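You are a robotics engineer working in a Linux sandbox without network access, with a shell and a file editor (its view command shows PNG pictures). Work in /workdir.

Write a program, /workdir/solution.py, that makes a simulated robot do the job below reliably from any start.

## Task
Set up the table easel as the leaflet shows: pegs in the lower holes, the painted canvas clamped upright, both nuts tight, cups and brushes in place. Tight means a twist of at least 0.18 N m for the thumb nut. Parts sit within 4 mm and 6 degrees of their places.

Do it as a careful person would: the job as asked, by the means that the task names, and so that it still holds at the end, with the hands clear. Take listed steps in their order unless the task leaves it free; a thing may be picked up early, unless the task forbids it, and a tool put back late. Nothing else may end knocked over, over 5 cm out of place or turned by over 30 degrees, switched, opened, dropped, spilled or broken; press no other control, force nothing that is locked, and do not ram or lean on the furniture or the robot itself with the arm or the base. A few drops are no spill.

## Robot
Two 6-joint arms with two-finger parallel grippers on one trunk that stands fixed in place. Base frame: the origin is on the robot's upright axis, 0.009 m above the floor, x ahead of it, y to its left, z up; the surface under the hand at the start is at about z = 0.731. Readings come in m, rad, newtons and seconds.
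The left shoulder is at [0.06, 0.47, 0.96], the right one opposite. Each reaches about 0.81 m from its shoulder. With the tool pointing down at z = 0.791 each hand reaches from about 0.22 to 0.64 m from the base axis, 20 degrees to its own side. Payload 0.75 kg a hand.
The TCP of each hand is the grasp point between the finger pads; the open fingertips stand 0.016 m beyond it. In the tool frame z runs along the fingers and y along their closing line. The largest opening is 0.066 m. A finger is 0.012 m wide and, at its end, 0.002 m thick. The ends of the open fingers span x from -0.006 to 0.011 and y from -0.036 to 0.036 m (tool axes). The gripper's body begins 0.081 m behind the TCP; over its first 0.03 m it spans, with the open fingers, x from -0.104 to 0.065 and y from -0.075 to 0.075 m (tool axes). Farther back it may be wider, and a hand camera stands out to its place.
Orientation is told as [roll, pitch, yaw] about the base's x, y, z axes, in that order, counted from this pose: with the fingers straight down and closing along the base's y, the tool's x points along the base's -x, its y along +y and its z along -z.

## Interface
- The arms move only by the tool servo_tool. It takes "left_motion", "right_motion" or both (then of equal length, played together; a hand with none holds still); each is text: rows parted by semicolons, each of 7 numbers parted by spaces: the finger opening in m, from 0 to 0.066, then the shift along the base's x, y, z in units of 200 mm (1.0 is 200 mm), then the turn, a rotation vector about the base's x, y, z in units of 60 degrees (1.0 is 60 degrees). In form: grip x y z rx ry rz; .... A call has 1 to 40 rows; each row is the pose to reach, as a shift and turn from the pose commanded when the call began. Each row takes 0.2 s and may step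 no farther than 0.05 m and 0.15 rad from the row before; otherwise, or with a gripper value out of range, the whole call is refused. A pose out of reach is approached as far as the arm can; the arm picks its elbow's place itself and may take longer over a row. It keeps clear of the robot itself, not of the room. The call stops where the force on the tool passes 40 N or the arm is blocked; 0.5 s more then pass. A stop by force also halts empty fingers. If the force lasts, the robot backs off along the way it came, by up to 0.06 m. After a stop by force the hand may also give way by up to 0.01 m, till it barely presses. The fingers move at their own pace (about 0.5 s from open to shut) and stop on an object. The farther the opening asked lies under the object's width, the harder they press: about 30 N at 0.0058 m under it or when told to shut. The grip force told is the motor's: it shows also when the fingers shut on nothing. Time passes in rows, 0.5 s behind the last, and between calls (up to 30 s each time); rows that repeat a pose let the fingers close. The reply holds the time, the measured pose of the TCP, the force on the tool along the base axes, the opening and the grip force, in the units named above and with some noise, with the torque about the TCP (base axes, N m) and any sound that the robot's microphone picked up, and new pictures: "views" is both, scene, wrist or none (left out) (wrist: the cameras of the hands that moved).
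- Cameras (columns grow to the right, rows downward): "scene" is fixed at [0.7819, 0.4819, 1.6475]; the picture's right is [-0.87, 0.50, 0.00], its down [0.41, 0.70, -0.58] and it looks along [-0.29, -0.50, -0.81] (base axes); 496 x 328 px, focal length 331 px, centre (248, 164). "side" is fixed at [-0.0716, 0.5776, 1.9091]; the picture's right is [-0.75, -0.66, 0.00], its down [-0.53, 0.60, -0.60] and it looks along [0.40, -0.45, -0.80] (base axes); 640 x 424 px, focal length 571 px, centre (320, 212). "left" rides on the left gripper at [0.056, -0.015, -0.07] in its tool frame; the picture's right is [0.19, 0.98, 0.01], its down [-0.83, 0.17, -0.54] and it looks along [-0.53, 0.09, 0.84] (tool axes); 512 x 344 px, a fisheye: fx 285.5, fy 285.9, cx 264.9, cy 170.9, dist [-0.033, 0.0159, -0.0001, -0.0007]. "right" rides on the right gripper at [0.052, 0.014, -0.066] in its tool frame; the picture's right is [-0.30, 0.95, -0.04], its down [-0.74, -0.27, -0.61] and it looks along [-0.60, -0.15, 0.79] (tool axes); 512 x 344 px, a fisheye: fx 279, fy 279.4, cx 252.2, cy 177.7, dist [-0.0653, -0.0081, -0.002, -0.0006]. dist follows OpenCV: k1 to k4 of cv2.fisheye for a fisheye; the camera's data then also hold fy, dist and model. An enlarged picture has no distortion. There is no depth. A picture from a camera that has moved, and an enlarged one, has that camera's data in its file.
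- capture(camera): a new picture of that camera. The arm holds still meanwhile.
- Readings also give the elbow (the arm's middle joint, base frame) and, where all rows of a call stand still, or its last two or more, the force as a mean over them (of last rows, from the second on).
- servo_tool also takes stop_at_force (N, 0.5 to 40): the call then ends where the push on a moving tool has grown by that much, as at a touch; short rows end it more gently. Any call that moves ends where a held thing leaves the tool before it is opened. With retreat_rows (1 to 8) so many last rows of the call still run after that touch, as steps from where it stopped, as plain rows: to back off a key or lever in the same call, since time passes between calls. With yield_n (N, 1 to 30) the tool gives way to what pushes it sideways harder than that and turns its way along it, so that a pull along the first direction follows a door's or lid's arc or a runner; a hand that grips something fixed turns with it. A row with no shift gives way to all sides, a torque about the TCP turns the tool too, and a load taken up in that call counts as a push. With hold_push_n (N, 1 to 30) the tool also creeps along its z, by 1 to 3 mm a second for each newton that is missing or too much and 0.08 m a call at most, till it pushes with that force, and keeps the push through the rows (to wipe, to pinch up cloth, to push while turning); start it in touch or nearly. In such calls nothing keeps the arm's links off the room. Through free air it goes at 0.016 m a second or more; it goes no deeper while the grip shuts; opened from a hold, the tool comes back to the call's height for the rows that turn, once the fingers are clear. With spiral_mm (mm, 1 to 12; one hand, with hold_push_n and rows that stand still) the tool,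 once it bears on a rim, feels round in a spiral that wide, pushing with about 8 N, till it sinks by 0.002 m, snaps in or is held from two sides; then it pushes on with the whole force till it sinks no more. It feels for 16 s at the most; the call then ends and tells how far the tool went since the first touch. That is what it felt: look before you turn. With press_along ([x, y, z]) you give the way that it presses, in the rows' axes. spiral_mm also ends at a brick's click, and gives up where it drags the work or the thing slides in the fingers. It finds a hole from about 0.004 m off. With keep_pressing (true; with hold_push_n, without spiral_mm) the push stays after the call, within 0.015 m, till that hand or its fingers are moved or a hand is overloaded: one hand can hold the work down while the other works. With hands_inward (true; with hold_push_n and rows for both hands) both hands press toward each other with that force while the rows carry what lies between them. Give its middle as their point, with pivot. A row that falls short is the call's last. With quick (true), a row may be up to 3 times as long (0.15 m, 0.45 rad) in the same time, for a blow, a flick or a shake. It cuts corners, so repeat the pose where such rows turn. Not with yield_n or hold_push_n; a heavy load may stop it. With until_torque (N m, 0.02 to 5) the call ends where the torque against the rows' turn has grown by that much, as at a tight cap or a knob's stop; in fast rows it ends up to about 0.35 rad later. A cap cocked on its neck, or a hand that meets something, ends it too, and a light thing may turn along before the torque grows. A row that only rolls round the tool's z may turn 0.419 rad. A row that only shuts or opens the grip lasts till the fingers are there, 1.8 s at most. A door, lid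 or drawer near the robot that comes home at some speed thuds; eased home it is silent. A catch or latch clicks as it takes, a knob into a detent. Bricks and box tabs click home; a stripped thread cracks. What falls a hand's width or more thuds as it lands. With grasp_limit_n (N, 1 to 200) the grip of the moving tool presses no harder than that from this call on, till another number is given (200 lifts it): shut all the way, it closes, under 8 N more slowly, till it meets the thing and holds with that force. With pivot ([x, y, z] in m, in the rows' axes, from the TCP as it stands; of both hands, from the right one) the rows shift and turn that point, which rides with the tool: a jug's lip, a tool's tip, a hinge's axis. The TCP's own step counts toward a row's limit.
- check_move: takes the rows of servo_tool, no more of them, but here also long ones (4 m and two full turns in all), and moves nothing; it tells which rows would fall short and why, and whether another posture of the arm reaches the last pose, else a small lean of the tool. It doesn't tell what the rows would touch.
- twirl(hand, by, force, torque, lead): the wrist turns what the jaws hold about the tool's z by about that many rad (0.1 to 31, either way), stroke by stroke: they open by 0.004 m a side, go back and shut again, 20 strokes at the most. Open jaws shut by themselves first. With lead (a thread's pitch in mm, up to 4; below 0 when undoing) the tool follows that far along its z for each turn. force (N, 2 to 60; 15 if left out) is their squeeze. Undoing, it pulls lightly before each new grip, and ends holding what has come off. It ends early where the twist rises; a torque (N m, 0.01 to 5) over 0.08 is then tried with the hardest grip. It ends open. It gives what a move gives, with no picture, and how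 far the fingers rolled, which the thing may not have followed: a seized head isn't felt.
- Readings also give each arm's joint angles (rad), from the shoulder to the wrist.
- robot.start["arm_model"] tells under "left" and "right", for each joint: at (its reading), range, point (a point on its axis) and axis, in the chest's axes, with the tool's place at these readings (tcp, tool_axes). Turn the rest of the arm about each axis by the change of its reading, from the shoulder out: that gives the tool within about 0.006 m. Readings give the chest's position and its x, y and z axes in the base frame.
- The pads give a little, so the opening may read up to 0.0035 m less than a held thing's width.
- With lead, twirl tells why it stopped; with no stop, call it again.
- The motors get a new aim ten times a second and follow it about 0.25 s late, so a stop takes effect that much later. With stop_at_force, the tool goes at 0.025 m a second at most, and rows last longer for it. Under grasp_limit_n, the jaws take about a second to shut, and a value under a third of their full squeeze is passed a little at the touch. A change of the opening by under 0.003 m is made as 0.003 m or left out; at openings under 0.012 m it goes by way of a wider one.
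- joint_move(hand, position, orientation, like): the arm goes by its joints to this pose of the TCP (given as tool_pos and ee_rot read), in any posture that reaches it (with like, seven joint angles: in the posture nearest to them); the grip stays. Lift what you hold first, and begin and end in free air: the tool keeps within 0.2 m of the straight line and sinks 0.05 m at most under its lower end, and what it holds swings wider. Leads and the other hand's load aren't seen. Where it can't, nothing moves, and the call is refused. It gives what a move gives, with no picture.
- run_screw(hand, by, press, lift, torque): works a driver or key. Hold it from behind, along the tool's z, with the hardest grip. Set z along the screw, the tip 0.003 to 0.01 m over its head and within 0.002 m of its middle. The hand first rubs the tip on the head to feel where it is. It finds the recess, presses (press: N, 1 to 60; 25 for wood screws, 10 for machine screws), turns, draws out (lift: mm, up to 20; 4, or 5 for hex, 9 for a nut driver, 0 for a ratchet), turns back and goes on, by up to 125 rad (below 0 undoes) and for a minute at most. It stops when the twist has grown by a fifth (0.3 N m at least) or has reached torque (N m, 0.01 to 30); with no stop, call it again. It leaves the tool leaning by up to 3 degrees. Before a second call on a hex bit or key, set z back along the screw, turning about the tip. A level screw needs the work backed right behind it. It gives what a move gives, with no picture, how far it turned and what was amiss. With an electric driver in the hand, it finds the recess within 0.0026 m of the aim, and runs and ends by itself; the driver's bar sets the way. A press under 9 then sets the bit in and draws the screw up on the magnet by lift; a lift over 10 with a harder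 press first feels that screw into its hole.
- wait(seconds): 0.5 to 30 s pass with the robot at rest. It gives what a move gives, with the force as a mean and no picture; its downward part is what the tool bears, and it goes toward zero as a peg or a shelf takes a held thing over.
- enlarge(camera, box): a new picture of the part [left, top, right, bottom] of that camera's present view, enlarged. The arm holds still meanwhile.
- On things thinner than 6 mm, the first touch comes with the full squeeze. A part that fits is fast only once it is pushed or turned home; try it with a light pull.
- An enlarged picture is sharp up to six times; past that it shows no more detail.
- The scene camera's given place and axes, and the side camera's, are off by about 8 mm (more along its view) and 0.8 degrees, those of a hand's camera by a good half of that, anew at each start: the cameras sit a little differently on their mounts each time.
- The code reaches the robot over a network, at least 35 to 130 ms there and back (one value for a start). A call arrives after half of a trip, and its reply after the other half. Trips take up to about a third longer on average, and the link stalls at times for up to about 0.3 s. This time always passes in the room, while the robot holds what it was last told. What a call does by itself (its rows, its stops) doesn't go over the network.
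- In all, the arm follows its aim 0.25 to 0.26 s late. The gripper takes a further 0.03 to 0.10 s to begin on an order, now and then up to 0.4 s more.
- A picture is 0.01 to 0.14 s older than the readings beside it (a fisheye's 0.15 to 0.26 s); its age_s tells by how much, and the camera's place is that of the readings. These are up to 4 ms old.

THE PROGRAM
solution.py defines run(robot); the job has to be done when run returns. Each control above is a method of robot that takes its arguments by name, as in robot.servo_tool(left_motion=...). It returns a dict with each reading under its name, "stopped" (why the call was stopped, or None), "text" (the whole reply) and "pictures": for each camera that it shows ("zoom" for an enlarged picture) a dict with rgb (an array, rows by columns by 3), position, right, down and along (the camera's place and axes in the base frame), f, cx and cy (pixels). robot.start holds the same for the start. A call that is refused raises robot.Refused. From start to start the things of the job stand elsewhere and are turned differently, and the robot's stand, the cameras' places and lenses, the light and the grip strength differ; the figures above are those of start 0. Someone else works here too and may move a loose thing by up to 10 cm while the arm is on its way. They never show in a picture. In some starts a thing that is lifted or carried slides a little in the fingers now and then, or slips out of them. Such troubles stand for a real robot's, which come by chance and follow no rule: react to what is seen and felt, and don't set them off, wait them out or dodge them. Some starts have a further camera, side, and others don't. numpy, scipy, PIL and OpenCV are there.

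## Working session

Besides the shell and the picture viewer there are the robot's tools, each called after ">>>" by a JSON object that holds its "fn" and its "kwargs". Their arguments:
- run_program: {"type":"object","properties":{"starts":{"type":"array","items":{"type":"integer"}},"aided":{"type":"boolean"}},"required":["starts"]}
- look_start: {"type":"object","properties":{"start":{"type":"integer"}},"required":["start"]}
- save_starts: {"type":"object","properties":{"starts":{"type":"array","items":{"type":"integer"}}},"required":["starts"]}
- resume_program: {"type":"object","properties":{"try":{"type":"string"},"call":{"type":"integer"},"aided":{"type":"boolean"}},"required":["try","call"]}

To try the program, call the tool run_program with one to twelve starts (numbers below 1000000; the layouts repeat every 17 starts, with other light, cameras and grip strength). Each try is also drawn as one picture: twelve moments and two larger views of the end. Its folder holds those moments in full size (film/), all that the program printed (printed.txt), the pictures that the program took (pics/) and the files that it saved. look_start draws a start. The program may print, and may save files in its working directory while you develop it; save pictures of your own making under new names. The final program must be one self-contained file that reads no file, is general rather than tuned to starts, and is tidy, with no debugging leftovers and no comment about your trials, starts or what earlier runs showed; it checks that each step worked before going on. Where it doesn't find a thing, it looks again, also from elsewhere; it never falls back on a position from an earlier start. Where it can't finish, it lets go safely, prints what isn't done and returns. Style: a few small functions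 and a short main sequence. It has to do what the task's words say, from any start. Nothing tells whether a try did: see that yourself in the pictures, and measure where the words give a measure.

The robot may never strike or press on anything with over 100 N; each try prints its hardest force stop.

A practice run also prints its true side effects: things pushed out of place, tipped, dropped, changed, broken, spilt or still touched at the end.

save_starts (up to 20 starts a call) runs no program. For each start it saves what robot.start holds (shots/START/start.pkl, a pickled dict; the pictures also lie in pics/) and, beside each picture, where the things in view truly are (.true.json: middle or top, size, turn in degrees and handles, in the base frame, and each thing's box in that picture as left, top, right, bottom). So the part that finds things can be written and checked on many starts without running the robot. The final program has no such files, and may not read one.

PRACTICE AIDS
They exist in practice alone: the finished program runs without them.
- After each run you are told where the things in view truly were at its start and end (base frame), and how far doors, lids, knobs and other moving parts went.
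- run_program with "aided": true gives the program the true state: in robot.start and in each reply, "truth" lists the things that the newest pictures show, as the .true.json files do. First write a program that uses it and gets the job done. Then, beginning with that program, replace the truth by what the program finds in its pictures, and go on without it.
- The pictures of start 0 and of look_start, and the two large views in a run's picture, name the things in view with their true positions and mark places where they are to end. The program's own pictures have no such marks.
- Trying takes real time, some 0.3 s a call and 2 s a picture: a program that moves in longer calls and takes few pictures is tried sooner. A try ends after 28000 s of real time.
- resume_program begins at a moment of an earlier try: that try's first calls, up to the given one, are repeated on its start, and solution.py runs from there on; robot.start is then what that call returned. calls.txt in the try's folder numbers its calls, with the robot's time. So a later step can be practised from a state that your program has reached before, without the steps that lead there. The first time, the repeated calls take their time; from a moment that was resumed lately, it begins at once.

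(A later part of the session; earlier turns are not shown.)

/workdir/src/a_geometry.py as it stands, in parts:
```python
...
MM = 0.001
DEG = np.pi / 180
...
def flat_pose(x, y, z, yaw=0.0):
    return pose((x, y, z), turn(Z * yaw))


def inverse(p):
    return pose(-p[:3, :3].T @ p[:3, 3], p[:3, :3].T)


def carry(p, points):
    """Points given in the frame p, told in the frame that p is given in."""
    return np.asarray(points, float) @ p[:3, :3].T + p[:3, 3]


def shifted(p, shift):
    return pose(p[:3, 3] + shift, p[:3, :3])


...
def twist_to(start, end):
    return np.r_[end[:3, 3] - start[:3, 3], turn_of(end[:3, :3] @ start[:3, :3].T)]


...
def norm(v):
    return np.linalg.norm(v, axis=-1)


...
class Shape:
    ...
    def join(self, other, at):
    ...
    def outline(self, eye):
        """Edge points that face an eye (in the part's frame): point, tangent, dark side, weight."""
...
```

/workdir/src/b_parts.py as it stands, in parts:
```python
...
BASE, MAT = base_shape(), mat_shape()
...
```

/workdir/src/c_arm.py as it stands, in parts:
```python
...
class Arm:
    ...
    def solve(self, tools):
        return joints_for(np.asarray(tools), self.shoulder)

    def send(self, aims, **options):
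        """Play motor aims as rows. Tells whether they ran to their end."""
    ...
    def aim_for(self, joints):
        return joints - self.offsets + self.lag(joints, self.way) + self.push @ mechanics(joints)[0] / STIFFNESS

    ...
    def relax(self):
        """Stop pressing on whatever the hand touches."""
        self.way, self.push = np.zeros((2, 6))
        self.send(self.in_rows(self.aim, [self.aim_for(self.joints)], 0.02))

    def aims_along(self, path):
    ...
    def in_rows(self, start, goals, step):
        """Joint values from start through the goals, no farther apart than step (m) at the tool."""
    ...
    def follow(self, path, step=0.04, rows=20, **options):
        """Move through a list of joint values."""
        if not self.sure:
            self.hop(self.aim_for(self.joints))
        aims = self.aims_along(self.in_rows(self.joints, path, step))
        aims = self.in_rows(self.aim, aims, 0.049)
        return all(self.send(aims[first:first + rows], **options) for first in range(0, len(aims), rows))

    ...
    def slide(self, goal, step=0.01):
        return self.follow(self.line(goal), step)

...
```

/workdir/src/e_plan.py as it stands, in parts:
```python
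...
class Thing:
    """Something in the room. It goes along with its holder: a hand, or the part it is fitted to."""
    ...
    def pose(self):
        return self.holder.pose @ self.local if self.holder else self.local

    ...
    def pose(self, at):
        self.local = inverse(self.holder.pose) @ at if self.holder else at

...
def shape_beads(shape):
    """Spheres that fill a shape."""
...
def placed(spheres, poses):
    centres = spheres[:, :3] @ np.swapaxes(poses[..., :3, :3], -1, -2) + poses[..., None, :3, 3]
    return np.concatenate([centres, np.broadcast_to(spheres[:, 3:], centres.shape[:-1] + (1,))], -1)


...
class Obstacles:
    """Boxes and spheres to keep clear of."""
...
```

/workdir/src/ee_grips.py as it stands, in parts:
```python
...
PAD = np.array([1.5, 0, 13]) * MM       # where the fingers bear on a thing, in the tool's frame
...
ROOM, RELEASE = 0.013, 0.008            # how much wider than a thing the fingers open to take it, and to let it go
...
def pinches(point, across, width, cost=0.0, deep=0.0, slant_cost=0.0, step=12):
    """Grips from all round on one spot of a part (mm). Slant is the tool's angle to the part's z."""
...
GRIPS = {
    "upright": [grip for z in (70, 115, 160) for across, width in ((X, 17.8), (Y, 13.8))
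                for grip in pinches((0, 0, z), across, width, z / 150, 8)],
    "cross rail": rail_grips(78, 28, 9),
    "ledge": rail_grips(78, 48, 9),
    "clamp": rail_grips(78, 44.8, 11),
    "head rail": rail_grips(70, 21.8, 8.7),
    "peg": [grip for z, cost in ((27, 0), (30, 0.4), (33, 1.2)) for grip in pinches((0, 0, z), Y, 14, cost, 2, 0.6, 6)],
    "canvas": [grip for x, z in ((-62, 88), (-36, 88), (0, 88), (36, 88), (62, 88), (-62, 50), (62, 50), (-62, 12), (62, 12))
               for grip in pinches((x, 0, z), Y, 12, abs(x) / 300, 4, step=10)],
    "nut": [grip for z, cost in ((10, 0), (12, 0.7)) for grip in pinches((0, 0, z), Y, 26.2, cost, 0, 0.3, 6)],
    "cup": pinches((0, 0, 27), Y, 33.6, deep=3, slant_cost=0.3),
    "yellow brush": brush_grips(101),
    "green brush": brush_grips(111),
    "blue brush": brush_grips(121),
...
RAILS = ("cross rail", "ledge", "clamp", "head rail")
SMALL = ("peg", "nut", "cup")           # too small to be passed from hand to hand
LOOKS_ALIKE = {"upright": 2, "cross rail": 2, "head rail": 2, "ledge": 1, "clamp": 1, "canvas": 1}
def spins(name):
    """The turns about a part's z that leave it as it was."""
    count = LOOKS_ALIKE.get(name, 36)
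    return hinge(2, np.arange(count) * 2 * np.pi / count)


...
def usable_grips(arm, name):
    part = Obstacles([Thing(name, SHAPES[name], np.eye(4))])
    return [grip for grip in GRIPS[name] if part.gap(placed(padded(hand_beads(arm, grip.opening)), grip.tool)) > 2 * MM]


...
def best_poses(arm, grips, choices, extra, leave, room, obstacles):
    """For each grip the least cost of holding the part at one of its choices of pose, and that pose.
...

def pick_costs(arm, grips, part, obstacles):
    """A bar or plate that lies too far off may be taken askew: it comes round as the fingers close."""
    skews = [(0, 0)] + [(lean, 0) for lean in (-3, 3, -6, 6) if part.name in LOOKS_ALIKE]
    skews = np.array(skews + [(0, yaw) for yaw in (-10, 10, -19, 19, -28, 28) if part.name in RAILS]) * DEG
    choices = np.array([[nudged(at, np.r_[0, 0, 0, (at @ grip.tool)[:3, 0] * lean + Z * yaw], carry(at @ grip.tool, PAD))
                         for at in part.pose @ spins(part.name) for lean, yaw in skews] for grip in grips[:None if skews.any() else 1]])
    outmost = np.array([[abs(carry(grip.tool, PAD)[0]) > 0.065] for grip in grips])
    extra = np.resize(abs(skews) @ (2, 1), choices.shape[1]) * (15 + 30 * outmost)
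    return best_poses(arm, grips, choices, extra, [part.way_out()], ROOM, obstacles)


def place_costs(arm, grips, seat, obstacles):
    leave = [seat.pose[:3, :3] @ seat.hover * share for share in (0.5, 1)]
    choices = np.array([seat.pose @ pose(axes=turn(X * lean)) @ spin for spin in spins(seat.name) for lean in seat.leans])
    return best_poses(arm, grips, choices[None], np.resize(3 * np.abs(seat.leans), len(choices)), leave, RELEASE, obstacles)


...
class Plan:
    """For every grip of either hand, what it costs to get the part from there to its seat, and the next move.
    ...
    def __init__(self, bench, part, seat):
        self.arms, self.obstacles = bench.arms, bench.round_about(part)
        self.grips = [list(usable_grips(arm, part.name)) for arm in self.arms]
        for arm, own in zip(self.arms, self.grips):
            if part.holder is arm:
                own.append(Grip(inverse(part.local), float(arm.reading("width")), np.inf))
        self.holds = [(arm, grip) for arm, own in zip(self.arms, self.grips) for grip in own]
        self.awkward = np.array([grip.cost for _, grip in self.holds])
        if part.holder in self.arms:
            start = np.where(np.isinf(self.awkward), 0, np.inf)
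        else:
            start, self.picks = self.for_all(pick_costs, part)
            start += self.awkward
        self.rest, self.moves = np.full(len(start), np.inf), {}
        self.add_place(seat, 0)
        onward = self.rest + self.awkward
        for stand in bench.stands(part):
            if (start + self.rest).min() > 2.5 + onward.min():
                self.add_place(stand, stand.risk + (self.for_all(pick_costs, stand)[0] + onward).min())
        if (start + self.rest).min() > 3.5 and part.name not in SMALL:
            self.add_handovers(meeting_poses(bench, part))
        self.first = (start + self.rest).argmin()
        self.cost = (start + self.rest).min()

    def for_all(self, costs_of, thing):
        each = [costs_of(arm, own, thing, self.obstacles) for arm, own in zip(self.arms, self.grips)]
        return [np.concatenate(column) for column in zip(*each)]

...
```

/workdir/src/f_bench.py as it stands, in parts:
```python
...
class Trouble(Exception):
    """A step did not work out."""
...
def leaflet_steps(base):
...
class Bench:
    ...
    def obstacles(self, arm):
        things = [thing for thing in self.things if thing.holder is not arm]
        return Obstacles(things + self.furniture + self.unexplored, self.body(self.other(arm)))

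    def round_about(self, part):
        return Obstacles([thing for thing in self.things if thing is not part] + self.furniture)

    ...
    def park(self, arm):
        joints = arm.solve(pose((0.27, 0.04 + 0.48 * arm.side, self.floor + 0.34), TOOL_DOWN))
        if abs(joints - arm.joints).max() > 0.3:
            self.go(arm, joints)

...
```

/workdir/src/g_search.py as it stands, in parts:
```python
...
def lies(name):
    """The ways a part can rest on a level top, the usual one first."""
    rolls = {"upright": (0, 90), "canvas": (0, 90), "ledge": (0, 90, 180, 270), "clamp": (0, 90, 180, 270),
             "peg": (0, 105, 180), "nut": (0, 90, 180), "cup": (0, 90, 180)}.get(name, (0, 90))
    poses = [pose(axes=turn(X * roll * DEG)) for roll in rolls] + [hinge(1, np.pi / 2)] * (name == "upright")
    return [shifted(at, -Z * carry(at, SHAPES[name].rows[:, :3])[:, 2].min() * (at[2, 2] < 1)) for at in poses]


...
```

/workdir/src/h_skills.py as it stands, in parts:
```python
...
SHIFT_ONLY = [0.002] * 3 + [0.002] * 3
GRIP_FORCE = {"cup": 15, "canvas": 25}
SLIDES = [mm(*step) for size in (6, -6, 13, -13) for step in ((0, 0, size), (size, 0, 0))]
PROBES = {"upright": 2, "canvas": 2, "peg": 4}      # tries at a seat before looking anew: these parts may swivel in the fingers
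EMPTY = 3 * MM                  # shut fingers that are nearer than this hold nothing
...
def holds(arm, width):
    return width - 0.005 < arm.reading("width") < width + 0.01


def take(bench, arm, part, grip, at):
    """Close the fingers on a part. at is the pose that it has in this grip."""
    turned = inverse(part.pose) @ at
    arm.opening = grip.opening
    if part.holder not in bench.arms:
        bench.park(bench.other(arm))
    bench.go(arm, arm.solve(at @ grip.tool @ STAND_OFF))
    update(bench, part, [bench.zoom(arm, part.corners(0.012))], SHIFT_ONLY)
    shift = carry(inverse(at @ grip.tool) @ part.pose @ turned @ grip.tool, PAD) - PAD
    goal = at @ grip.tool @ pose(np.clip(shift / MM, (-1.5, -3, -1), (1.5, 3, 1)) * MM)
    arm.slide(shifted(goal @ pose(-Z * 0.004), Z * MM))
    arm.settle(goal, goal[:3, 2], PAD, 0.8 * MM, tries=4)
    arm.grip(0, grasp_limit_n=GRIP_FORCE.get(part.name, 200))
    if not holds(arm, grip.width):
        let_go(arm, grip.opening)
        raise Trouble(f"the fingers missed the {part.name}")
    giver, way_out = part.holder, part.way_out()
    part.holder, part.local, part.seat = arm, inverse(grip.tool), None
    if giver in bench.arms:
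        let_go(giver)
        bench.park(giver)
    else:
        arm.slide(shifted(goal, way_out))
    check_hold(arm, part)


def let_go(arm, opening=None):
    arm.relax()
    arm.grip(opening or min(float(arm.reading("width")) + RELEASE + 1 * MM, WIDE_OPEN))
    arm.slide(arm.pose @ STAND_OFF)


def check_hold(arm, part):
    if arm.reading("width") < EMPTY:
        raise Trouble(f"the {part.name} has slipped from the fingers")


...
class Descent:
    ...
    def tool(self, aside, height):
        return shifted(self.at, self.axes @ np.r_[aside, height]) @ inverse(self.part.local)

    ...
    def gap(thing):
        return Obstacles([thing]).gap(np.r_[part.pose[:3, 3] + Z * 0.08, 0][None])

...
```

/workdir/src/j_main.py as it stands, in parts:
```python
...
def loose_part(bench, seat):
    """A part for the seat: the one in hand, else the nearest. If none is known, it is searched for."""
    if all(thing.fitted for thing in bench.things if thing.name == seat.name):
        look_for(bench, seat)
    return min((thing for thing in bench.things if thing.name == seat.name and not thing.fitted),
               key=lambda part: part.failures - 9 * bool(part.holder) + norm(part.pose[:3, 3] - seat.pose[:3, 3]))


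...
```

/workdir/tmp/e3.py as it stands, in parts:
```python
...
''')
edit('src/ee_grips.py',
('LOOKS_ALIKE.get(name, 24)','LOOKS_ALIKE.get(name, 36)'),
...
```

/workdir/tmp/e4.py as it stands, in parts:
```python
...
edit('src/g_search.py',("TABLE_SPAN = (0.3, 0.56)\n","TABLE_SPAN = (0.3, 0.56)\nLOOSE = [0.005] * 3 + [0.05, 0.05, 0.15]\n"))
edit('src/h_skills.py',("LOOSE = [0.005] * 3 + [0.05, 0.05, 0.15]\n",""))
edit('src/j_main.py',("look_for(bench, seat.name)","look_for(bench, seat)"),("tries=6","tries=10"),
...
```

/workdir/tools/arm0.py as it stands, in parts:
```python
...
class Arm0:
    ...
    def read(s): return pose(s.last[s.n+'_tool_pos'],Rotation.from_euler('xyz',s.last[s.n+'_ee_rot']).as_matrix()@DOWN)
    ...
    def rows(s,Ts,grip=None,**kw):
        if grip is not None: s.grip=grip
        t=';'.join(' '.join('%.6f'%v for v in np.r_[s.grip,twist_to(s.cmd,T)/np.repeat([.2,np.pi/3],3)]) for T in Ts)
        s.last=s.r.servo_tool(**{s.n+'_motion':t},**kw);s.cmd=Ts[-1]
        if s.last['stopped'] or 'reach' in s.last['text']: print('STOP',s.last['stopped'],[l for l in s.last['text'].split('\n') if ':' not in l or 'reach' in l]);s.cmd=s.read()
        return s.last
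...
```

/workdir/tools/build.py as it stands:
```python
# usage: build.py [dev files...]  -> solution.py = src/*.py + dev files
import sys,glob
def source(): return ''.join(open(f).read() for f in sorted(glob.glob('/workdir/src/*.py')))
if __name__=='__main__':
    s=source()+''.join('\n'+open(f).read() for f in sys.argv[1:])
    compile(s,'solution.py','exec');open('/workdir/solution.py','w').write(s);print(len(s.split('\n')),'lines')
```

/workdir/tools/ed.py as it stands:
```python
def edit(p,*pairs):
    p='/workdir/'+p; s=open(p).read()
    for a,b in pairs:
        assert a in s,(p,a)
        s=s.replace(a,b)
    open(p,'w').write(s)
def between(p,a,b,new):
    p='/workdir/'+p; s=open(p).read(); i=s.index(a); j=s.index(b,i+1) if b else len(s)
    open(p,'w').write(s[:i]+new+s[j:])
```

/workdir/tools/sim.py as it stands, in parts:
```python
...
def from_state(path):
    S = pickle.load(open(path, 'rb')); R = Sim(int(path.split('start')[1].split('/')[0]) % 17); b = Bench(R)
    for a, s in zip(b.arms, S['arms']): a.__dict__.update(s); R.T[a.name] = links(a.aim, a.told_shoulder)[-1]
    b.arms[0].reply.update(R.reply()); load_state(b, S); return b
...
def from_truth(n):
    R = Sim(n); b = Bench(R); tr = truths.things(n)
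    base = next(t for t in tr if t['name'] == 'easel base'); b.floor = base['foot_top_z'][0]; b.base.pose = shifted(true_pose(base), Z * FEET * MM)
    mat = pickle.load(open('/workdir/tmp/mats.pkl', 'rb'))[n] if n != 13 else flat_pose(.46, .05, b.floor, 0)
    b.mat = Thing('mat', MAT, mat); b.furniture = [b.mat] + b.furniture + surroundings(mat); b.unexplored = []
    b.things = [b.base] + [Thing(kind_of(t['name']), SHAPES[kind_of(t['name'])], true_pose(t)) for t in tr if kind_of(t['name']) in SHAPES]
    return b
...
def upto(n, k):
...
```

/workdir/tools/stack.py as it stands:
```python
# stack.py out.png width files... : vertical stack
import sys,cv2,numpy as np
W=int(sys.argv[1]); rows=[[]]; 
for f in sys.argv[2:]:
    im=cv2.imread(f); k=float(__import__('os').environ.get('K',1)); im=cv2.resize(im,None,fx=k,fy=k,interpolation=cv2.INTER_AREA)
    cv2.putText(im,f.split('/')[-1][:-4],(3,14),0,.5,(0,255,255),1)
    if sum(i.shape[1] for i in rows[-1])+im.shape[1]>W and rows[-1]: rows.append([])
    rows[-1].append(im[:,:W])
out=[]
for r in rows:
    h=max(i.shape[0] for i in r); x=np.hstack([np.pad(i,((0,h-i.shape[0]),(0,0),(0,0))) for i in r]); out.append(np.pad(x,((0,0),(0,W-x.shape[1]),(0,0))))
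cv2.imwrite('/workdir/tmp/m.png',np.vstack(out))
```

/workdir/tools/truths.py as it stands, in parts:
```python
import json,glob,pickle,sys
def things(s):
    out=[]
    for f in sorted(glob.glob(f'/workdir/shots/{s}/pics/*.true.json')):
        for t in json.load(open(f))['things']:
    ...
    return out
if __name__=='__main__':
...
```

```bash
cd /workdir && cat > tmp/a2.py <<'E'
exec(open('/workdir/tools/sim.py').read())
GRIPS['upright'] = [grip for z in (70, 115, 160, 190) for across, width in ((X, 17.8), (Y, 13.8)) for grip in pinches((0, 0, z), across, width, z / 150, 8, step=6)]
for b in (from_state('runs/045_start1/state_s0.pkl'), from_truth(1)):
  S = leaflet_steps(b.base); part = loose_part(b, S[0]); ob = b.round_about(part)
  for arm in b.arms:
    G = usable_grips(arm, 'upright'); c, at = pick_costs(arm, G, part, ob); pc = place_costs(arm, G, S[0], ob)[0]
    for k in np.argsort(c)[:6]:
        tw = min((twist_to(part.pose @ s, at[k]) for s in spins(part.name)), key=lambda t: norm(t[3:]))
        print(arm.name, round(c[k], 2), round(pc[k], 2), carry(G[k].tool, PAD)/MM, G[k].tool[:3, 2], round(norm(tw[3:])/DEG), arm.solve(at[k] @ G[k].tool))
E
python tmp/a2.py
```

```text
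left 2.88 0.28 [  0.     7.83 188.34] [ 0.    0.98 -0.21] 3 [-0.88  1.13  0.62  1.45  0.78 -1.64]
left 2.88 0.28 [  0.    -7.83 188.34] [ 0.   -0.98 -0.21] 3 [-0.88  1.13  0.62  1.45  0.78 -1.64]
left 2.91 0.28 [  0.    -7.83 188.34] [ 0.   -0.98 -0.21] 3 [-0.88  1.13  0.63  1.46  0.78  1.49]
left 2.91 0.28 [  0.     7.83 188.34] [ 0.    0.98 -0.21] 3 [-0.88  1.13  0.63  1.46  0.78  1.49]
left 2.95 0.28 [  0.     7.61 187.53] [ 0.    0.95 -0.31] 3 [-0.87  1.13  0.55  1.24  0.79  1.69]
left 2.95 0.28 [  0.    -7.61 187.53] [ 0.   -0.95 -0.31] 3 [-0.87  1.13  0.55  1.24  0.79  1.69]
right 3.87 0.22 [  0.     7.83 188.34] [ 0.    0.98 -0.21] 3 [ 0.88  1.16  0.57 -1.42  0.85  1.6 ]
right 3.87 0.22 [  0.    -7.83 188.34] [ 0.   -0.98 -0.21] 3 [ 0.88  1.16  0.57 -1.42  0.85  1.6 ]
right 3.91 0.22 [  0.    -7.83 188.34] [ 0.   -0.98 -0.21] 3 [ 0.88  1.16  0.58 -1.43  0.85 -1.53]
right 3.91 0.22 [  0.     7.83 188.34] [ 0.    0.98 -0.21] 3 [ 0.88  1.16  0.58 -1.43  0.85 -1.53]
right 4.0 0.22 [  0.     7.61 187.53] [ 0.    0.95 -0.31] 6 [ 0.86  1.1   0.64 -1.28  0.78 -1.64]
right 4.0 0.22 [  0.    -7.61 187.53] [ 0.   -0.95 -0.31] 6 [ 0.86  1.1   0.64 -1.28  0.78 -1.64]
left 4.24 0.29 [  0.     7.83 188.34] [ 0.    0.98 -0.21] 6 [-0.88  1.12  0.65  1.47  0.72 -1.65]
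left 4.24 0.29 [  0.    -7.83 188.34] [ 0.   -0.98 -0.21] 6 [-0.88  1.12  0.65  1.47  0.72 -1.65]
left 4.26 0.29 [  0.    -7.83 188.34] [ 0.   -0.98 -0.21] 6 [-0.88  1.12  0.65  1.48  0.72  1.48]
left 4.26 0.29 [  0.     7.83 188.34] [ 0.    0.98 -0.21] 6 [-0.88  1.12  0.65  1.48  0.72  1.48]
left 4.27 0.29 [  0.     7.61 187.53] [ 0.    0.95 -0.31] 6 [-0.88  1.12  0.58  1.25  0.73  1.69]
left 4.27 0.29 [  0.    -7.61 187.53] [ 0.   -0.95 -0.31] 6 [-0.88  1.12  0.58  1.25  0.73  1.69]
right 1.68 0.21 [  0.     7.83 188.34] [ 0.    0.98 -0.21] 0 [ 0.89  1.15  0.59 -1.43  0.91  1.62]
right 1.68 0.21 [  0.    -7.83 188.34] [ 0.   -0.98 -0.21] 0 [ 0.89  1.15  0.59 -1.43  0.91  1.62]
right 1.72 0.21 [  0.    -7.83 188.34] [ 0.   -0.98 -0.21] 0 [ 0.89  1.15  0.6  -1.44  0.91 -1.51]
right 1.72 0.21 [  0.     7.83 188.34] [ 0.    0.98 -0.21] 0 [ 0.89  1.15  0.6  -1.44  0.91 -1.51]
right 1.85 0.21 [  0.    -7.61 187.53] [ 0.   -0.95 -0.31] 0 [ 0.89  1.15  0.52 -1.25  0.92 -1.69]
right 1.85 0.21 [  0.     7.61 187.53] [ 0.    0.95 -0.31] 0 [ 0.89  1.15  0.52 -1.25  0.92 -1.69]
```

```bash
cd /workdir && awk '/STEP 4/{f=1} f' runs/045_start16/log.txt | cut -c1-200 | grep -v 'find_base' | head -150
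```

```text
STEP 4 peg [496 t848 cpu131]
    19 locate peg moved [ 0.   0.1  0.3  0.5 -0.1  1.1] sup 0.88 124 0.94
  plan [503 t860 cpu132] peg 0.87 right pad [ 1.  0. 25.] z [ 0.41  0.   -0.91] y [-0. -1. -0.] seat
    19 take peg moved [-0.2 -0.3 -0.1 -0.  -0.   0. ] sup 0.7 19 0.9
  plan [513 t870 cpu133] peg 0.46 right pad [ 1.  0. 25.] z [ 0.41  0.   -0.91] y [-0. -1. -0.] seat
CALL 518 servo_tool ['heard: thud', 'stopped in row 12 (right hand): the held thing left the tool; the commanded pose is now the measured one']
  TROUBLE [518 t881 cpu133] ('the right arm found no free way',) ['<module>', 'run', 'install', 'set_down', 'line_up', 'go']
  likeliest peg (False,) 0.49 [ 354. -269.  750.] -14 tilt 1
    20 search peg moved [  2.    8.7  -4.6  -0.6   0.8 -22.6] sup 0.49 75 0.51
  likeliest peg (True,) 0.51 [ 377. -279.  772.] -109 tilt 107
    21 search peg moved [  2.2  -0.4  -1.1  -1.   -2.5 -17.1] sup 0.67 81 0.75
  likeliest peg (False,) 0.51 [ 349. -267.  752.] -14 tilt 4
    22 search peg moved [ 3.9 -0.   5.1 -1.4 -0.5  1.2] sup 0.43 112 0.51
  likeliest peg (True,) 0.64 [ 338. -253.  764.] 42 tilt 101
    22 search peg moved [-1.2 -1.1 -3.5 -4.2 -8.6  2.8] sup 0.81 106 0.83
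    22 locate peg moved [-0.1  0.4 -1.2 -1.  -1.1 -0.4] sup 0.91 130 0.93
  plan [641 t1095 cpu179] peg inf left pad [ 0.  0. 29.] z [0. 0. 1.] y [0. 1. 0.] None
    22 locate cup moved [-0.2 -2.9  0.7 -5.2  0.3 -2.6] sup 0.93 120 0.97
    22 take cup moved [-0.2  0.4 -0.2 -0.  -0.   0. ] sup 0.84 41 0.95
    22 locate peg moved [-2.2 -2.4 -0.8 -0.5 -0.6 -0.2] sup 0.93 176 0.96
  plan [668 t1146 cpu190] peg inf left pad [ 0.  0. 29.] z [0. 0. 1.] y [0. 1. 0.] None
    22 locate nut moved [ 0.2 -0.7  0.6 -0.7 -0.4 -2.7] sup 0.86 153 0.88
    22 take nut moved [ 0.2 -0.2 -0.1  0.   0.   0. ] sup 0.84 78 0.9
    22 locate peg moved [-0.6 -0.1 -0.1 -0.8 -0.8  0.4] sup 0.88 162 0.88
  plan [696 t1201 cpu203] peg inf left pad [ 0.  0. 29.] z [0. 0. 1.] y [0. 1. 0.] None
    22 locate cup moved [-0.7 -1.1  0.2 -0.3 -0.   0.7] sup 0.96 178 0.98
    22 take cup moved [-0.1  0.2  0.   0.  -0.  -0. ] sup 0.85 54 0.95
    22 locate peg moved [ 0.4  0.2  0.6  0.8  0.8 -0.3] sup 0.89 162 0.91
  plan [722 t1249 cpu214] peg inf left pad [ 0.  0. 29.] z [0. 0. 1.] y [0. 1. 0.] None
    22 locate cup moved [-0.3 -1.  -0.1 -1.2 -0.3  0.3] sup 0.93 174 0.98
    22 take cup moved [ 0.1 -0.5 -1.2  0.   0.  -0. ] sup 0.74 31 0.92
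    22 locate peg moved [-0.3 -0.1 -0.2 -0.  -0.   0.4] sup 0.84 162 0.82
  plan [752 t1299 cpu225] peg inf left pad [ 0.  0. 29.] z [0. 0. 1.] y [0. 1. 0.] None
    22 locate cup moved [-2.3  2.2 -0.3  2.8  1.  -1.9] sup 0.9 131 0.94
    22 take cup moved [-0.2 -0.6  0.   0.  -0.  -0. ] sup 0.82 47 0.95
    22 locate peg moved [ 0.2 -0.1 -0.1  0.  -0.  -0.3] sup 0.86 165 0.86
  plan [778 t1349 cpu236] peg inf left pad [ 0.  0. 29.] z [0. 0. 1.] y [0. 1. 0.] None
    22 locate cup moved [ 1.   0.3 -0.3 -1.1 -1.  -0.8] sup 0.93 185 0.97
    22 take cup moved [-0.1  0.  -0.2  0.  -0.   0. ] sup 0.85 44 0.96
    22 locate peg moved [-0.   0.1  0.1  0.4  0.4 -0.2] sup 0.87 161 0.92
  plan [806 t1398 cpu248] peg inf left pad [ 0.  0. 29.] z [0. 0. 1.] y [0. 1. 0.] None
    22 locate cup moved [ 0.3 -0.   0.3 -0.7 -1.1 -3.1] sup 0.93 176 0.96
    22 take cup moved [-0.2  0.1 -0.2  0.  -0.   0. ] sup 0.85 58 0.93
    22 locate peg moved [ 0.1 -0.1  0.2 -0.3 -0.3  0.1] sup 0.84 164 0.87
  plan [833 t1445 cpu260] peg inf left pad [ 0.  0. 29.] z [0. 0. 1.] y [0. 1. 0.] None
    22 locate cup moved [-2.5  0.9  0.2  2.1  1.  -1. ] sup 0.9 118 0.95
    22 take cup moved [-0.3 -0.  -0.1 -0.  -0.  -0. ] sup 0.83 40 0.95
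    22 locate peg moved [ 0.1  0.4 -0.2 -0.1 -0.1 -0.1] sup 0.87 167 0.86
  plan [859 t1495 cpu272] peg inf left pad [ 0.  0. 29.] z [0. 0. 1.] y [0. 1. 0.] None
    22 locate cup moved [-0.2  0.9 -0.2 -1.2 -0.6 -0.1] sup 0.89 182 0.92
    22 take cup moved [-0.  -0.2 -0.1  0.  -0.   0. ] sup 0.8 44 0.9
  TROUBLE [884 t1538 cpu273] ("the peg won't sit right in the hand",) ['_run_module_as_main', '_run_code', '<module>', 'run', 'install', 'fetch']
    22 locate peg moved [-0.  -0.5 -0.2 -0.  -0.   0.3] sup 0.86 167 0.87
  plan [890 t1546 cpu283] peg inf left pad [ 0.  0. 29.] z [0. 0. 1.] y [0. 1. 0.] None
    22 locate cup moved [-0.6  0.2  1.1  1.3 -1.9  1.4] sup 0.94 182 0.96
    22 take cup moved [-0.8 -0.5 -0.2 -0.   0.   0. ] sup 0.84 55 0.94
    22 locate peg moved [-0.2  0.2  0.2  0.  -0.   0.1] sup 0.84 162 0.85
  plan [916 t1591 cpu294] peg inf left pad [ 0.  0. 29.] z [0. 0. 1.] y [0. 1. 0.] None
    22 locate cup moved [-1.1 -0.8  0.  -0.5 -0.3 -1.2] sup 0.94 177 0.98
    22 take cup moved [-0.4 -0.1 -0.1  0.  -0.  -0. ] sup 0.87 62 0.95
    22 locate peg moved [ 0.2  0.3 -0.   0.2  0.1 -0.5] sup 0.79 174 0.88
  plan [943 t1639 cpu305] peg inf left pad [ 0.  0. 29.] z [0. 0. 1.] y [0. 1. 0.] None
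    22 locate cup moved [-1.7  0.5  0.2  0.3 -0.7 -1.3] sup 0.89 133 0.92
    22 take cup moved [ 0.3  0.2 -0.6 -0.   0.  -0. ] sup 0.76 29 0.93
CALL 960 servo_tool ['stopped in row 2 (right hand): the held thing left the tool; the commanded pose is now the measured one']
    22 locate peg moved [ 0.  -0.1  0.2  0.3  0.3  0. ] sup 0.89 164 0.93
  plan [971 t1690 cpu316] peg inf left pad [ 0.  0. 29.] z [0. 0. 1.] y [0. 1. 0.] None
    23 locate cup moved [-16.5  -9.1   4.5 -17.    2.4   0.1] sup 0.26 187 0.31
    24 locate cup moved [-12.3  -8.    3.4  -1.4  19.7  10.7] sup 0.34 145 0.4
  TROUBLE [983 t1717 cpu320] ('the cup has gone',) ['<module>', 'run', 'install', 'fetch', 'make_room', 'locate']
    24 locate peg moved [-0.1 -0.2 -0.6 -0.8 -0.8  0.5] sup 0.88 164 0.89
  plan [989 t1726 cpu330] peg inf left pad [ 0.  0. 29.] z [0. 0. 1.] y [0. 1. 0.] None
  TROUBLE [989 t1726 cpu330] ('no hand can get the peg to its place',) ['_run_code', '<module>', 'run', 'install', 'fetch', 'make_room']
    24 locate peg moved [ 0.2  0.3  0.4  0.3  0.2 -0.5] sup 0.9 177 0.94
  plan [995 t1744 cpu341] peg inf left pad [ 0.  0. 29.] z [0. 0. 1.] y [0. 1. 0.] None
  TROUBLE [995 t1744 cpu341] ('no hand can get the peg to its place',) ['_run_code', '<module>', 'run', 'install', 'fetch', 'make_room']
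    24 locate peg moved [-0.4 -0.1 -0.2 -0.1 -0.2  0.7] sup 0.86 176 0.87
  plan [1001 t1761 cpu351] peg inf left pad [ 0.  0. 29.] z [0. 0. 1.] y [0. 1. 0.] None
  TROUBLE [1001 t1761 cpu351] ('no hand can get the peg to its place',) ['_run_code', '<module>', 'run', 'install', 'fetch', 'make_room']
    24 locate peg moved [ 0.3  0.2  0.   0.3  0.3 -0.7] sup 0.88 172 0.93
  plan [1008 t1782 cpu362] peg inf left pad [ 0.  0. 29.] z [0. 0. 1.] y [0. 1. 0.] None
  TROUBLE [1008 t1782 cpu362] ('no hand can get the peg to its place',) ['_run_code', '<module>', 'run', 'install', 'fetch', 'make_room']
    24 locate peg moved [ 0.1 -0.5 -0.4 -0.4 -0.4  0.2] sup 0.86 168 0.86
  plan [1014 t1801 cpu372] peg inf left pad [ 0.  0. 29.] z [0. 0. 1.] y [0. 1. 0.] None
  TROUBLE [1014 t1801 cpu372] ('no hand can get the peg to its place',) ['_run_code', '<module>', 'run', 'install', 'fetch', 'make_room']
    24 locate peg moved [-0.2  0.3  0.2  0.4  0.4 -0.2] sup 0.87 168 0.93
  plan [1020 t1819 cpu383] peg inf left pad [ 0.  0. 29.] z [0. 0. 1.] y [0. 1. 0.] None
  TROUBLE [1020 t1819 cpu383] ('no hand can get the peg to its place',) ['_run_code', '<module>', 'run', 'install', 'fetch', 'make_room']
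    24 locate peg moved [ 0.2 -0.2  0.2 -0.   0.   0.2] sup 0.83 178 0.86
  plan [1026 t1837 cpu393] peg inf left pad [ 0.  0. 29.] z [0. 0. 1.] y [0. 1. 0.] None
  TROUBLE [1026 t1837 cpu393] ('no hand can get the peg to its place',) ['_run_code', '<module>', 'run', 'install', 'fetch', 'make_room']
STATE end call 1026 time 1837.4
```

```bash
cd /workdir && cat > tmp/a3.py <<'E'
exec(open('/workdir/tools/sim.py').read())
b = from_state('runs/045_start16/state_end.pkl')
S = leaflet_steps(b.base); part = loose_part(b, S[4]); ob = b.round_about(part)
print(b.floor, b.mat.pose[:3,3]/MM); print(part.pose/MM)
for t in b.things: print(t.name, (t.pose[:3,3]/MM).round(), end='; ')
print(carry(part.pose, (0,0,.025))/MM)
for arm in b.arms:
    G = usable_grips(arm, 'peg'); c, at = pick_costs(arm, G, part, ob); pc = place_costs(arm, G, S[4], ob)[0]
    print(arm.name, np.isfinite(c).sum(), np.isfinite(pc).sum())
    sl = lambda g: round(np.arccos(-g.tool[2,2])/DEG)
    print(' pick', sorted({(sl(G[k]), round(c[k],1)) for k in np.flatnonzero(np.isfinite(c))}))
    print(' place', sorted({sl(G[k]) for k in np.flatnonzero(np.isfinite(pc))}))
E
python tmp/a3.py; ls runs/045_start16/pics/*.png | sort -t/ -k4 -n | tail -3; K=1 python tools/stack.py 1420 $(ls runs/045_start16/pics/*.png | sort -t/ -k4 -n | tail -2) runs/045_start16/film/11*
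```

```text
0.7529763437383208 [459.4  -50.22 752.98]
[[ 713.67  -34.53  699.63  334.09]
 [ 699.04  -28.83 -714.5  -256.76]
 [  44.84  998.99    3.56  758.6 ]
 [   0.      0.      0.   1000.  ]]
base [420. -52. 754.]; canvas [ 348. -413.  753.]; ledge [456. 246. 754.]; clamp [555. 217. 754.]; cross rail [421. -52. 812.]; upright [410.   7. 777.]; upright [ 421. -112.  777.]; cup [ 499. -370.  749.]; head rail [640. 231. 754.]; blue brush [ 457. -365.  752.]; green brush [ 468. -310.  752.]; yellow brush [ 459. -240.  752.]; nut [ 593. -174.  753.]; nut [299. -62. 753.]; peg [429.   9. 834.]; peg [ 334. -257.  759.]; [ 351.58 -274.62  758.69]
left 0 80
 pick []
 place [30, 36, 42, 48, 54, 60, 66, 72]
right 30 122
 pick [(84, np.float64(3.3)), (84, np.float64(3.4)), (90, np.float64(2.6)), (96, np.float64(3.4)), (96, np.float64(3.5))]
 place [12, 18, 24, 30, 36, 42, 48, 54, 60, 66, 72, 78]
runs/045_start16/pics/1082_zoom.png
runs/045_start16/pics/1085_zoom.png
runs/045_start16/pics/1089_zoom.png
```

View /workdir/tmp/m.png

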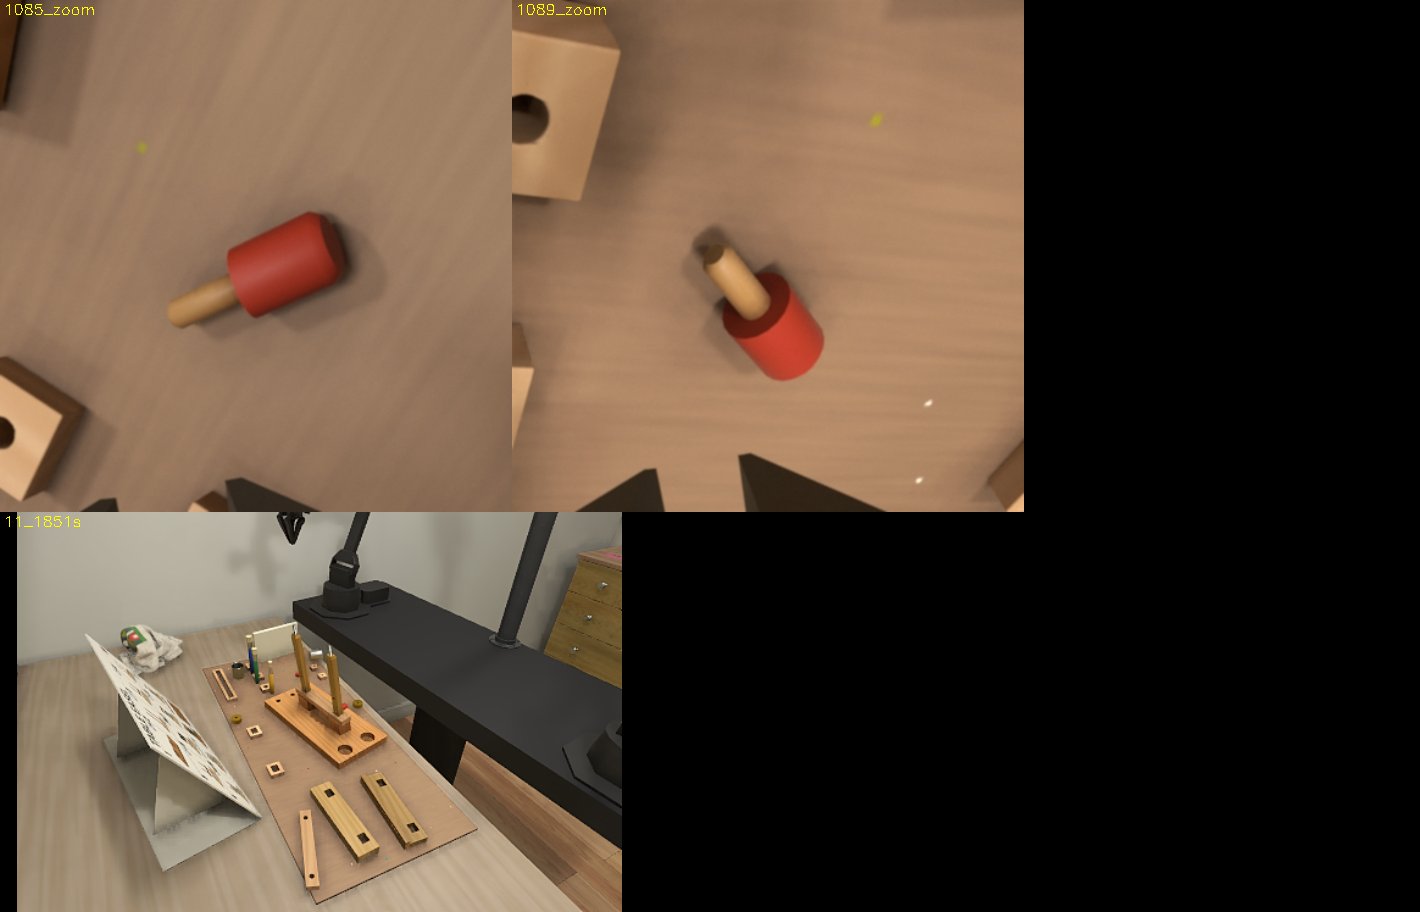

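```bash
cd /workdir && python - <<'E'
import glob,re
for d in sorted(glob.glob('runs/04[1-5]_*')):
    try: L=open(d+'/log.txt').read().split('\n')
    except: continue
    ev=[];step='';plan='';n=0;sl=[]
    for i,l in enumerate(L):
        if l.startswith('STEP'): step=l.split('[')[0][5:]; n+=1
        if '  plan' in l: plan=re.sub(r'\s+',' ',l[l.index('pad'):l.index(' y ')])
        if 'left the tool' in l or 'thud' in l:
            nxt=L[i+1]; ev.append(f"   {step} {l.split()[1]} {'thud' if 'thud' in l else ''} {re.findall('row [0-9]+',l)} {plan} {nxt[nxt.rfind('[')+1:].split(',')[-3:] if 'TROUBLE' in nxt else nxt[:30]}")
        if 'update_hold' in l and 'moved' in l:
            v=[float(x) for x in l[l.index('[')+1:l.index(']')].split()]
            if (v[0]**2+v[1]**2+v[2]**2)**.5>4.5: sl.append(f"{step.split()[1]}{[round(x) for x in v]}")
    print(d[5:],n,'steps',' '.join(sl).replace(', ',',')); print('\n'.join(ev)) if ev else 0
E
```

```text
041_start14 10 steps 
   2 cross rail  257  ['row 5'] pad [-78. 0. 9.] z [ 0.59 0. -0.81] [" 'fetch'", " 'take'", " 'check_hold']"]
041_start3 4 steps 
041_start8 10 steps 
042_start8 6 steps 
043_start0 16 steps 
043_start1 2 steps 
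   1 upright  290 thud [] pad [ 0. 0. 70.] z [ 0. -0.74 -0.67]     register [ 0.5  0.3 -0.2]~
043_start2 16 steps 
043_start3 7 steps 
043_start4 7 steps 
043_start5 10 steps 
   9 nut  979  ['row 18'] pad [ 0. 0. 10.] z [ 0.51 -0. -0.86]     stroke 5 left 105 (70.5, 2
043_start6 16 steps 
043_start7 6 steps 
   5 ledge  588  ['row 5'] pad [0. 0. 9.] z [ 0.21 0. -0.98] [" 'fetch'", " 'take'", " 'check_hold']"]
   5 ledge  627 thud ['row 17'] pad [ 0. -0. 9.] z [ 0.22 -0. -0.98] [" 'install'", " 'fetch'", " 'go']"]
044_start10 16 steps 
044_start11 7 steps 
   6 canvas  713  ['row 3'] pad [-1. 0. 84.] z [-0.17 0. -0.98]     sink [-3.8 -2.2] 0 [-2.7 -
044_start12 4 steps 
044_start13 16 steps 
044_start14 5 steps 
044_start15 16 steps 
044_start16 0 steps 
044_start9 2 steps 
045_start1 1 steps 
045_start11 16 steps cup[-2,6,3,12,0,0]
   9 nut  867  ['row 5'] pad [ 0. 0. 10.] z [ 0.59 0. -0.81] [" 'fetch'", " 'take'", " 'check_hold']"]
045_start12 16 steps 
045_start14 16 steps 
   8 head rail  659 thud ['row 12'] pad [-30. 0. 9.] z [ 0.59 0. -0.81] [" 'set_down'", " 'line_up'", " 'go']"]
045_start16 5 steps 
   4 peg  518 thud ['row 12'] pad [ 1. 0. 25.] z [ 0.41 0. -0.91] [" 'set_down'", " 'line_up'", " 'go']"]
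   4 peg  960  ['row 2'] pad [ 0. 0. 29.] z [0. 0. 1.]     22 locate peg moved [ 0.  
045_start5 16 steps peg[-2,-1,-5,1,13,-2] green[4,-8,-1,-10,-5,0]
045_start7 16 steps canvas[1,-2,4,-1,0,0]
   10 nut  1073  ['row 15'] pad [ 0. 0. 10.] z [-0.5 0. -0.87]     stroke 25 right 120 (78.0,
045_start9 16 steps 
```

```bash
cd /workdir && cat tools/ed.py; cat > tmp/e1.py <<'E'
import sys; sys.path.insert(0,'tools')
from ed import *
edit('src/ee_grips.py',
 ('for z in (70, 115, 160) for', 'for z in (70, 115, 160, 190) for'),
 ('''    "peg": [grip for z, cost in ((27, 0), (30, 0.4), (33, 1.2)) for grip in pinches((0, 0, z), Y, 14, cost, 2, 0.6, 6)],
''', '''    "peg": [grip for x, z, cost in ((0, 27, 0), (0, 30, 0.4), (0, 33, 1.2), (3, 27, 0.8))
            for grip in pinches((x, 0, z), Y, 14, cost, 2, 0.6, 6)] + pinches((0, 0, 7), X, 6, 2, 2, step=20),
'''),
 ('''    "nut": [grip for z, cost in ((10, 0), (12, 0.7)) for grip in pinches((0, 0, z), Y, 26.2, cost, 0, 0.3, 6)],
    "cup": pinches((0, 0, 27), Y, 33.6, deep=3, slant_cost=0.3),
''', '''    "nut": [grip for z, cost in ((10, 0), (12, 0.7))
            for grip in pinches((0, 0, z), Y, 26.2, cost, 0, 0.3, 6)] + pinches((0, 0, 8), X, 26.2, 2, step=20),
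    "cup": pinches((0, 0, 27), Y, 33.6, deep=3, slant_cost=0.3) + pinches((0, 0, 8), X, 33.6, 2, 3, step=20),
'''),
 ('# too small to be passed from hand to hand', '# these are better set down and taken anew than passed from hand to hand'),
 ('''    return best_poses(arm, grips, choices, extra, [part.way_out()], ROOM, obstacles)
''', '''    points = carry(part.pose, part.shape.outline(carry(inverse(part.pose), 9 * X))[0])
    sunk = max(0.007 - obstacles.gap(np.r_[points[points[:, 2].argmin()] + Z * 0.007, 0][None]), 0) * (not part.seat)
    costs, poses = best_poses(arm, grips, pose(Z * sunk) @ choices, extra, [part.way_out()], ROOM, obstacles)
    return costs, pose(-Z * sunk) @ poses
'''),
 ('''        self.awkward = np.array([grip.cost for _, grip in self.holds])
''', '''        self.awkward = np.array([grip.cost + 0.3 * bench.chance.uniform(0, part.failures) for _, grip in self.holds])
'''),
 ('if (start + self.rest).min() > 3.5 and part.name not in SMALL:', 'if (start + self.rest).min() > (10 if part.name in SMALL else 3.5):'),
)
edit('src/h_skills.py',
 ('''GRIP_FORCE = {"cup": 15, "canvas": 25}
''', '''GRIP_FORCE = {"cup": 15, "canvas": 25}
LOOSE_GRIP = 7                  # a tighter one may wedge an upright in its holder
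'''),
 ('''    arm.grip(0, grasp_limit_n=GRIP_FORCE.get(part.name, 200))
    if not holds(arm, grip.width):
        let_go(arm, grip.opening)
        raise Trouble(f"the fingers missed the {part.name}")
    giver, way_out = part.holder, part.way_out()
    part.holder, part.local, part.seat = arm, inverse(grip.tool), None
    if giver in bench.arms:
        let_go(giver)
        bench.park(giver)
    else:
        arm.slide(shifted(goal, way_out))
    check_hold(arm, part)
''', '''    giver, force = part.holder, GRIP_FORCE.get(part.name, 200)
    arm.grip(0, grasp_limit_n=LOOSE_GRIP if part.name == "upright" and not giver else force)
    if not holds(arm, grip.width) or not (giver in bench.arms or lift(arm, shifted(goal, part.way_out()), force)):
        let_go(arm, grip.opening)
        raise Trouble(f"the fingers did not get the {part.name}")
    part.holder, part.local, part.seat = arm, inverse(grip.tool), None
    if giver in bench.arms:
        let_go(giver)
        bench.park(giver)
    check_hold(arm, part)


def lift(arm, goal, force):
    """Tells whether what the hand holds came free."""
    arm.slide(goal)
    arm.grip(0, grasp_limit_n=force)
    return norm(twist_to(arm.pose, goal)[:3]) < 0.015
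'''),
)
edit('src/c_arm.py',
 ('''        self.send(self.in_rows(self.aim, [self.aim_for(self.joints)], 0.02))
''', '''        self.follow([self.joints])
'''))
E
python tmp/e1.py; sed -n '/def follow/,/def learn/p' src/c_arm.py
```

```text
def edit(p,*pairs):
    p='/workdir/'+p; s=open(p).read()
    for a,b in pairs:
        assert a in s,(p,a)
        s=s.replace(a,b)
    open(p,'w').write(s)
def between(p,a,b,new):
    p='/workdir/'+p; s=open(p).read(); i=s.index(a); j=s.index(b,i+1) if b else len(s)
    open(p,'w').write(s[:i]+new+s[j:])
    def follow(self, path, step=0.04, rows=20, **options):
        """Move through a list of joint values."""
        if not self.sure:
            self.hop(self.aim_for(self.joints))
        aims = self.aims_along(self.in_rows(self.joints, path, step))
        aims = self.in_rows(self.aim, aims, 0.049)
        return all(self.send(aims[first:first + rows], **options) for first in range(0, len(aims), rows))

    def learn(self, before):
```

```bash
cd /workdir && cat > tmp/e2.py <<'E'
import sys; sys.path.insert(0,'tools')
from ed import *
between('src/ee_grips.py', '    points = carry(part.pose, part.shape.outline', '    costs, poses = best_poses', '''    sunk = seems_sunk(part, obstacles)
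''')
edit('src/ee_grips.py', ('def pick_costs(', '''def seems_sunk(part, obstacles):
    """How far a part seems to lie below the top that bears it, through errors of sight."""
    points = carry(part.pose, part.shape.rows[:, :3])
    height = obstacles.gap(np.r_[points[points[:, 2].argmin()] + Z * 7 * MM, 0][None])
    return np.interp(height / MM, (2, 4, 7), (0, 3, 0)) * MM


def pick_costs('''))
E
python tmp/e2.py; python tools/build.py; cat > tmp/d1.py <<'E'
# plans for fallen parts
exec(open('/workdir/tools/sim.py').read())
VERBOSE=False
rng=np.random.default_rng(3)
for k in map(int, sys.argv[1].split(',')):
  name = leaflet_steps(Thing('b',BASE,np.eye(4)))[k].name
  for li in range(len(lies(name))):
    out=[]; t=time.time()
    for n in (0,3,6,9,12,16,4,7):
        b, part, seat = upto(n, k); ob=b.round_about(part)
        while True:
            p0 = seat.pose[:3,3] + (part.pose[:3,3]-seat.pose[:3,3])*rng.uniform(0,1) + rng.normal(size=3)*.05
            onb = Obstacles([b.base]).gap(np.r_[p0[:2], b.floor+.01, 0][None])==0
            T = flat_pose(*p0[:2], b.floor+onb*.0215, rng.uniform(0,6.3)) @ lies(name)[li]
            T = shifted(T, (p0-carry(T, part.shape.rows[:,:3]).mean(0))*(1,1,0))
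            if ob.gap(placed(shape_beads(part.shape), pose(Z*.008)@T))>0 and abs(carry(inverse(b.mat.pose),p0)[0])<.16: break
        part.pose=T; p=Plan(b,part,seat); m = p.moves.get(p.first, [None])[0]
        pk = np.isfinite(p.for_all(pick_costs, part)[0]).sum()
        out.append(f"{p.cost:.1f}{'' if m is seat else 's' if isinstance(m, Seat) else 'h'}" + (f"({pk} {p0[:2].round(2)})" if np.isinf(p.cost) else ''))
    print(name, li, ' '.join(out), round(time.time()-t), flush=True)
E
(python tmp/d1.py 1,2,5,7,8 > tmp/o1.txt 2>&1 &) ; python tmp/d1.py 4,9,11,13 ; cat tmp/o1.txt
```

```text
2065 lines
peg 0 0.9 0.9 8.1s 1.8 4.5s 0.9 1.1 4.0s 46
peg 1 8.2h 7.1h 3.3 2.7 8.3s infh(0 [ 0.39 -0.22]) 7.1h 8.3h 144
peg 2 7.3h 6.8h 8.8h 7.9h 10.6h 7.0h 6.8h 7.0h 202
nut 0 1.0 0.9 0.9 0.6 0.7 0.8 3.6s 0.8 12
nut 1 1.3 0.9 0.7 1.8 1.1 0.8 infh(0 [ 0.47 -0.  ]) 0.9 16
nut 2 8.0 8.7 6.5h 6.4h 6.5h 7.9 infh(0 [ 0.57 -0.08]) 6.6h 61
cup 0 1.2 0.8 0.6 0.8 0.6 0.8 1.8 0.8 3
cup 1 0.9 1.0 6.0s 0.8 9.6h 1.0 infh(0 [0.48 0.06]) 6.3h 10
cup 2 5.7h 7.2h 8.7h 8.4h 8.5h 5.9h 5.7h 5.8h 19
yellow brush 0 0.6 0.6 3.7 0.6 5.0h 0.6 1.0 0.6 8
yellow brush 1 infh(0 [ 0.51 -0.07]) infh(0 [ 0.37 -0.16]) infh(0 [ 0.5  -0.17]) 1.5 infh(0 [ 0.39 -0.06]) infh(0 [ 0.42 -0.24]) infh(0 [ 0.48 -0.24]) infh(0 [ 0.36 -0.12]) 17
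upright 0 0.9 0.8 1.8 1.3 1.5 1.0 1.3 0.8 5
upright 1 infh(0 [ 0.57 -0.08]) infh(0 [0.49 0.02]) infh(0 [0.54 0.05]) infh(0 [ 0.48 -0.04]) 6.2h infh(0 [ 0.48 -0.02]) infh(0 [0.56 0.1 ]) 2.0 47
upright 2 infh(0 [ 0.59 -0.12]) infh(0 [0.38 0.  ]) infh(0 [0.51 0.07]) infh(0 [0.57 0.02]) infh(0 [ 0.56 -0.06]) infh(0 [ 0.42 -0.17]) infh(0 [0.49 0.07]) 1.8 45
cross rail 0 22.4h 1.6 1.5 4.2h 4.2h 1.5 1.7 2.1 25
cross rail 1 infh(0 [0.39 0.28]) infh(0 [0.48 0.05]) infh(0 [0.43 0.17]) infh(0 [0.41 0.12]) infh(0 [0.39 0.09]) infh(0 [0.35 0.06]) infh(0 [0.41 0.04]) infh(0 [0.31 0.25]) 54
ledge 0 4.0h 3.9h 3.7 1.5 2.2 4.2h 4.0h 3.9h 38
ledge 1 infh(0 [0.39 0.28]) infh(0 [0.4  0.23]) infh(0 [0.49 0.3 ]) infh(0 [0.43 0.37]) infh(0 [0.43 0.16]) infh(0 [0.44 0.21]) infh(0 [0.45 0.19]) infh(0 [0.35 0.28]) 49
ledge 2 4.2h 3.8h 3.9h 4.0h 3.8h 3.8h 3.9h 3.8h 49
ledge 3 infh(0 [0.52 0.04]) infh(0 [0.41 0.09]) infh(0 [0.45 0.16]) infh(0 [0.33 0.1 ]) infh(0 [0.45 0.22]) infh(0 [0.47 0.29]) infh(0 [0.4  0.21]) infh(0 [0.34 0.05]) 50
clamp 0 2.6 5.2h 1.0 1.3 0.9 1.5 1.6 1.0 10
clamp 1 infh(0 [0.51 0.24]) infh(0 [0.43 0.16]) infh(0 [0.51 0.23]) infh(0 [0.39 0.15]) infh(0 [0.46 0.16]) infh(0 [0.46 0.16]) infh(0 [0.37 0.18]) infh(0 [0.48 0.23]) 48
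clamp 2 4.1h 4.1h 3.9h 4.0h 4.1h 1.9 3.9h 4.5h 43
clamp 3 infh(0 [0.55 0.14]) infh(0 [0.52 0.19]) infh(0 [0.47 0.24]) infh(0 [0.5  0.27]) infh(0 [0.5  0.11]) infh(0 [0.5  0.16]) infh(0 [0.27 0.4 ]) infh(0 [0.45 0.01]) 48
head rail 0 2.4 1.2 1.4 1.1 1.0 1.4 1.3 27.8h 15
```

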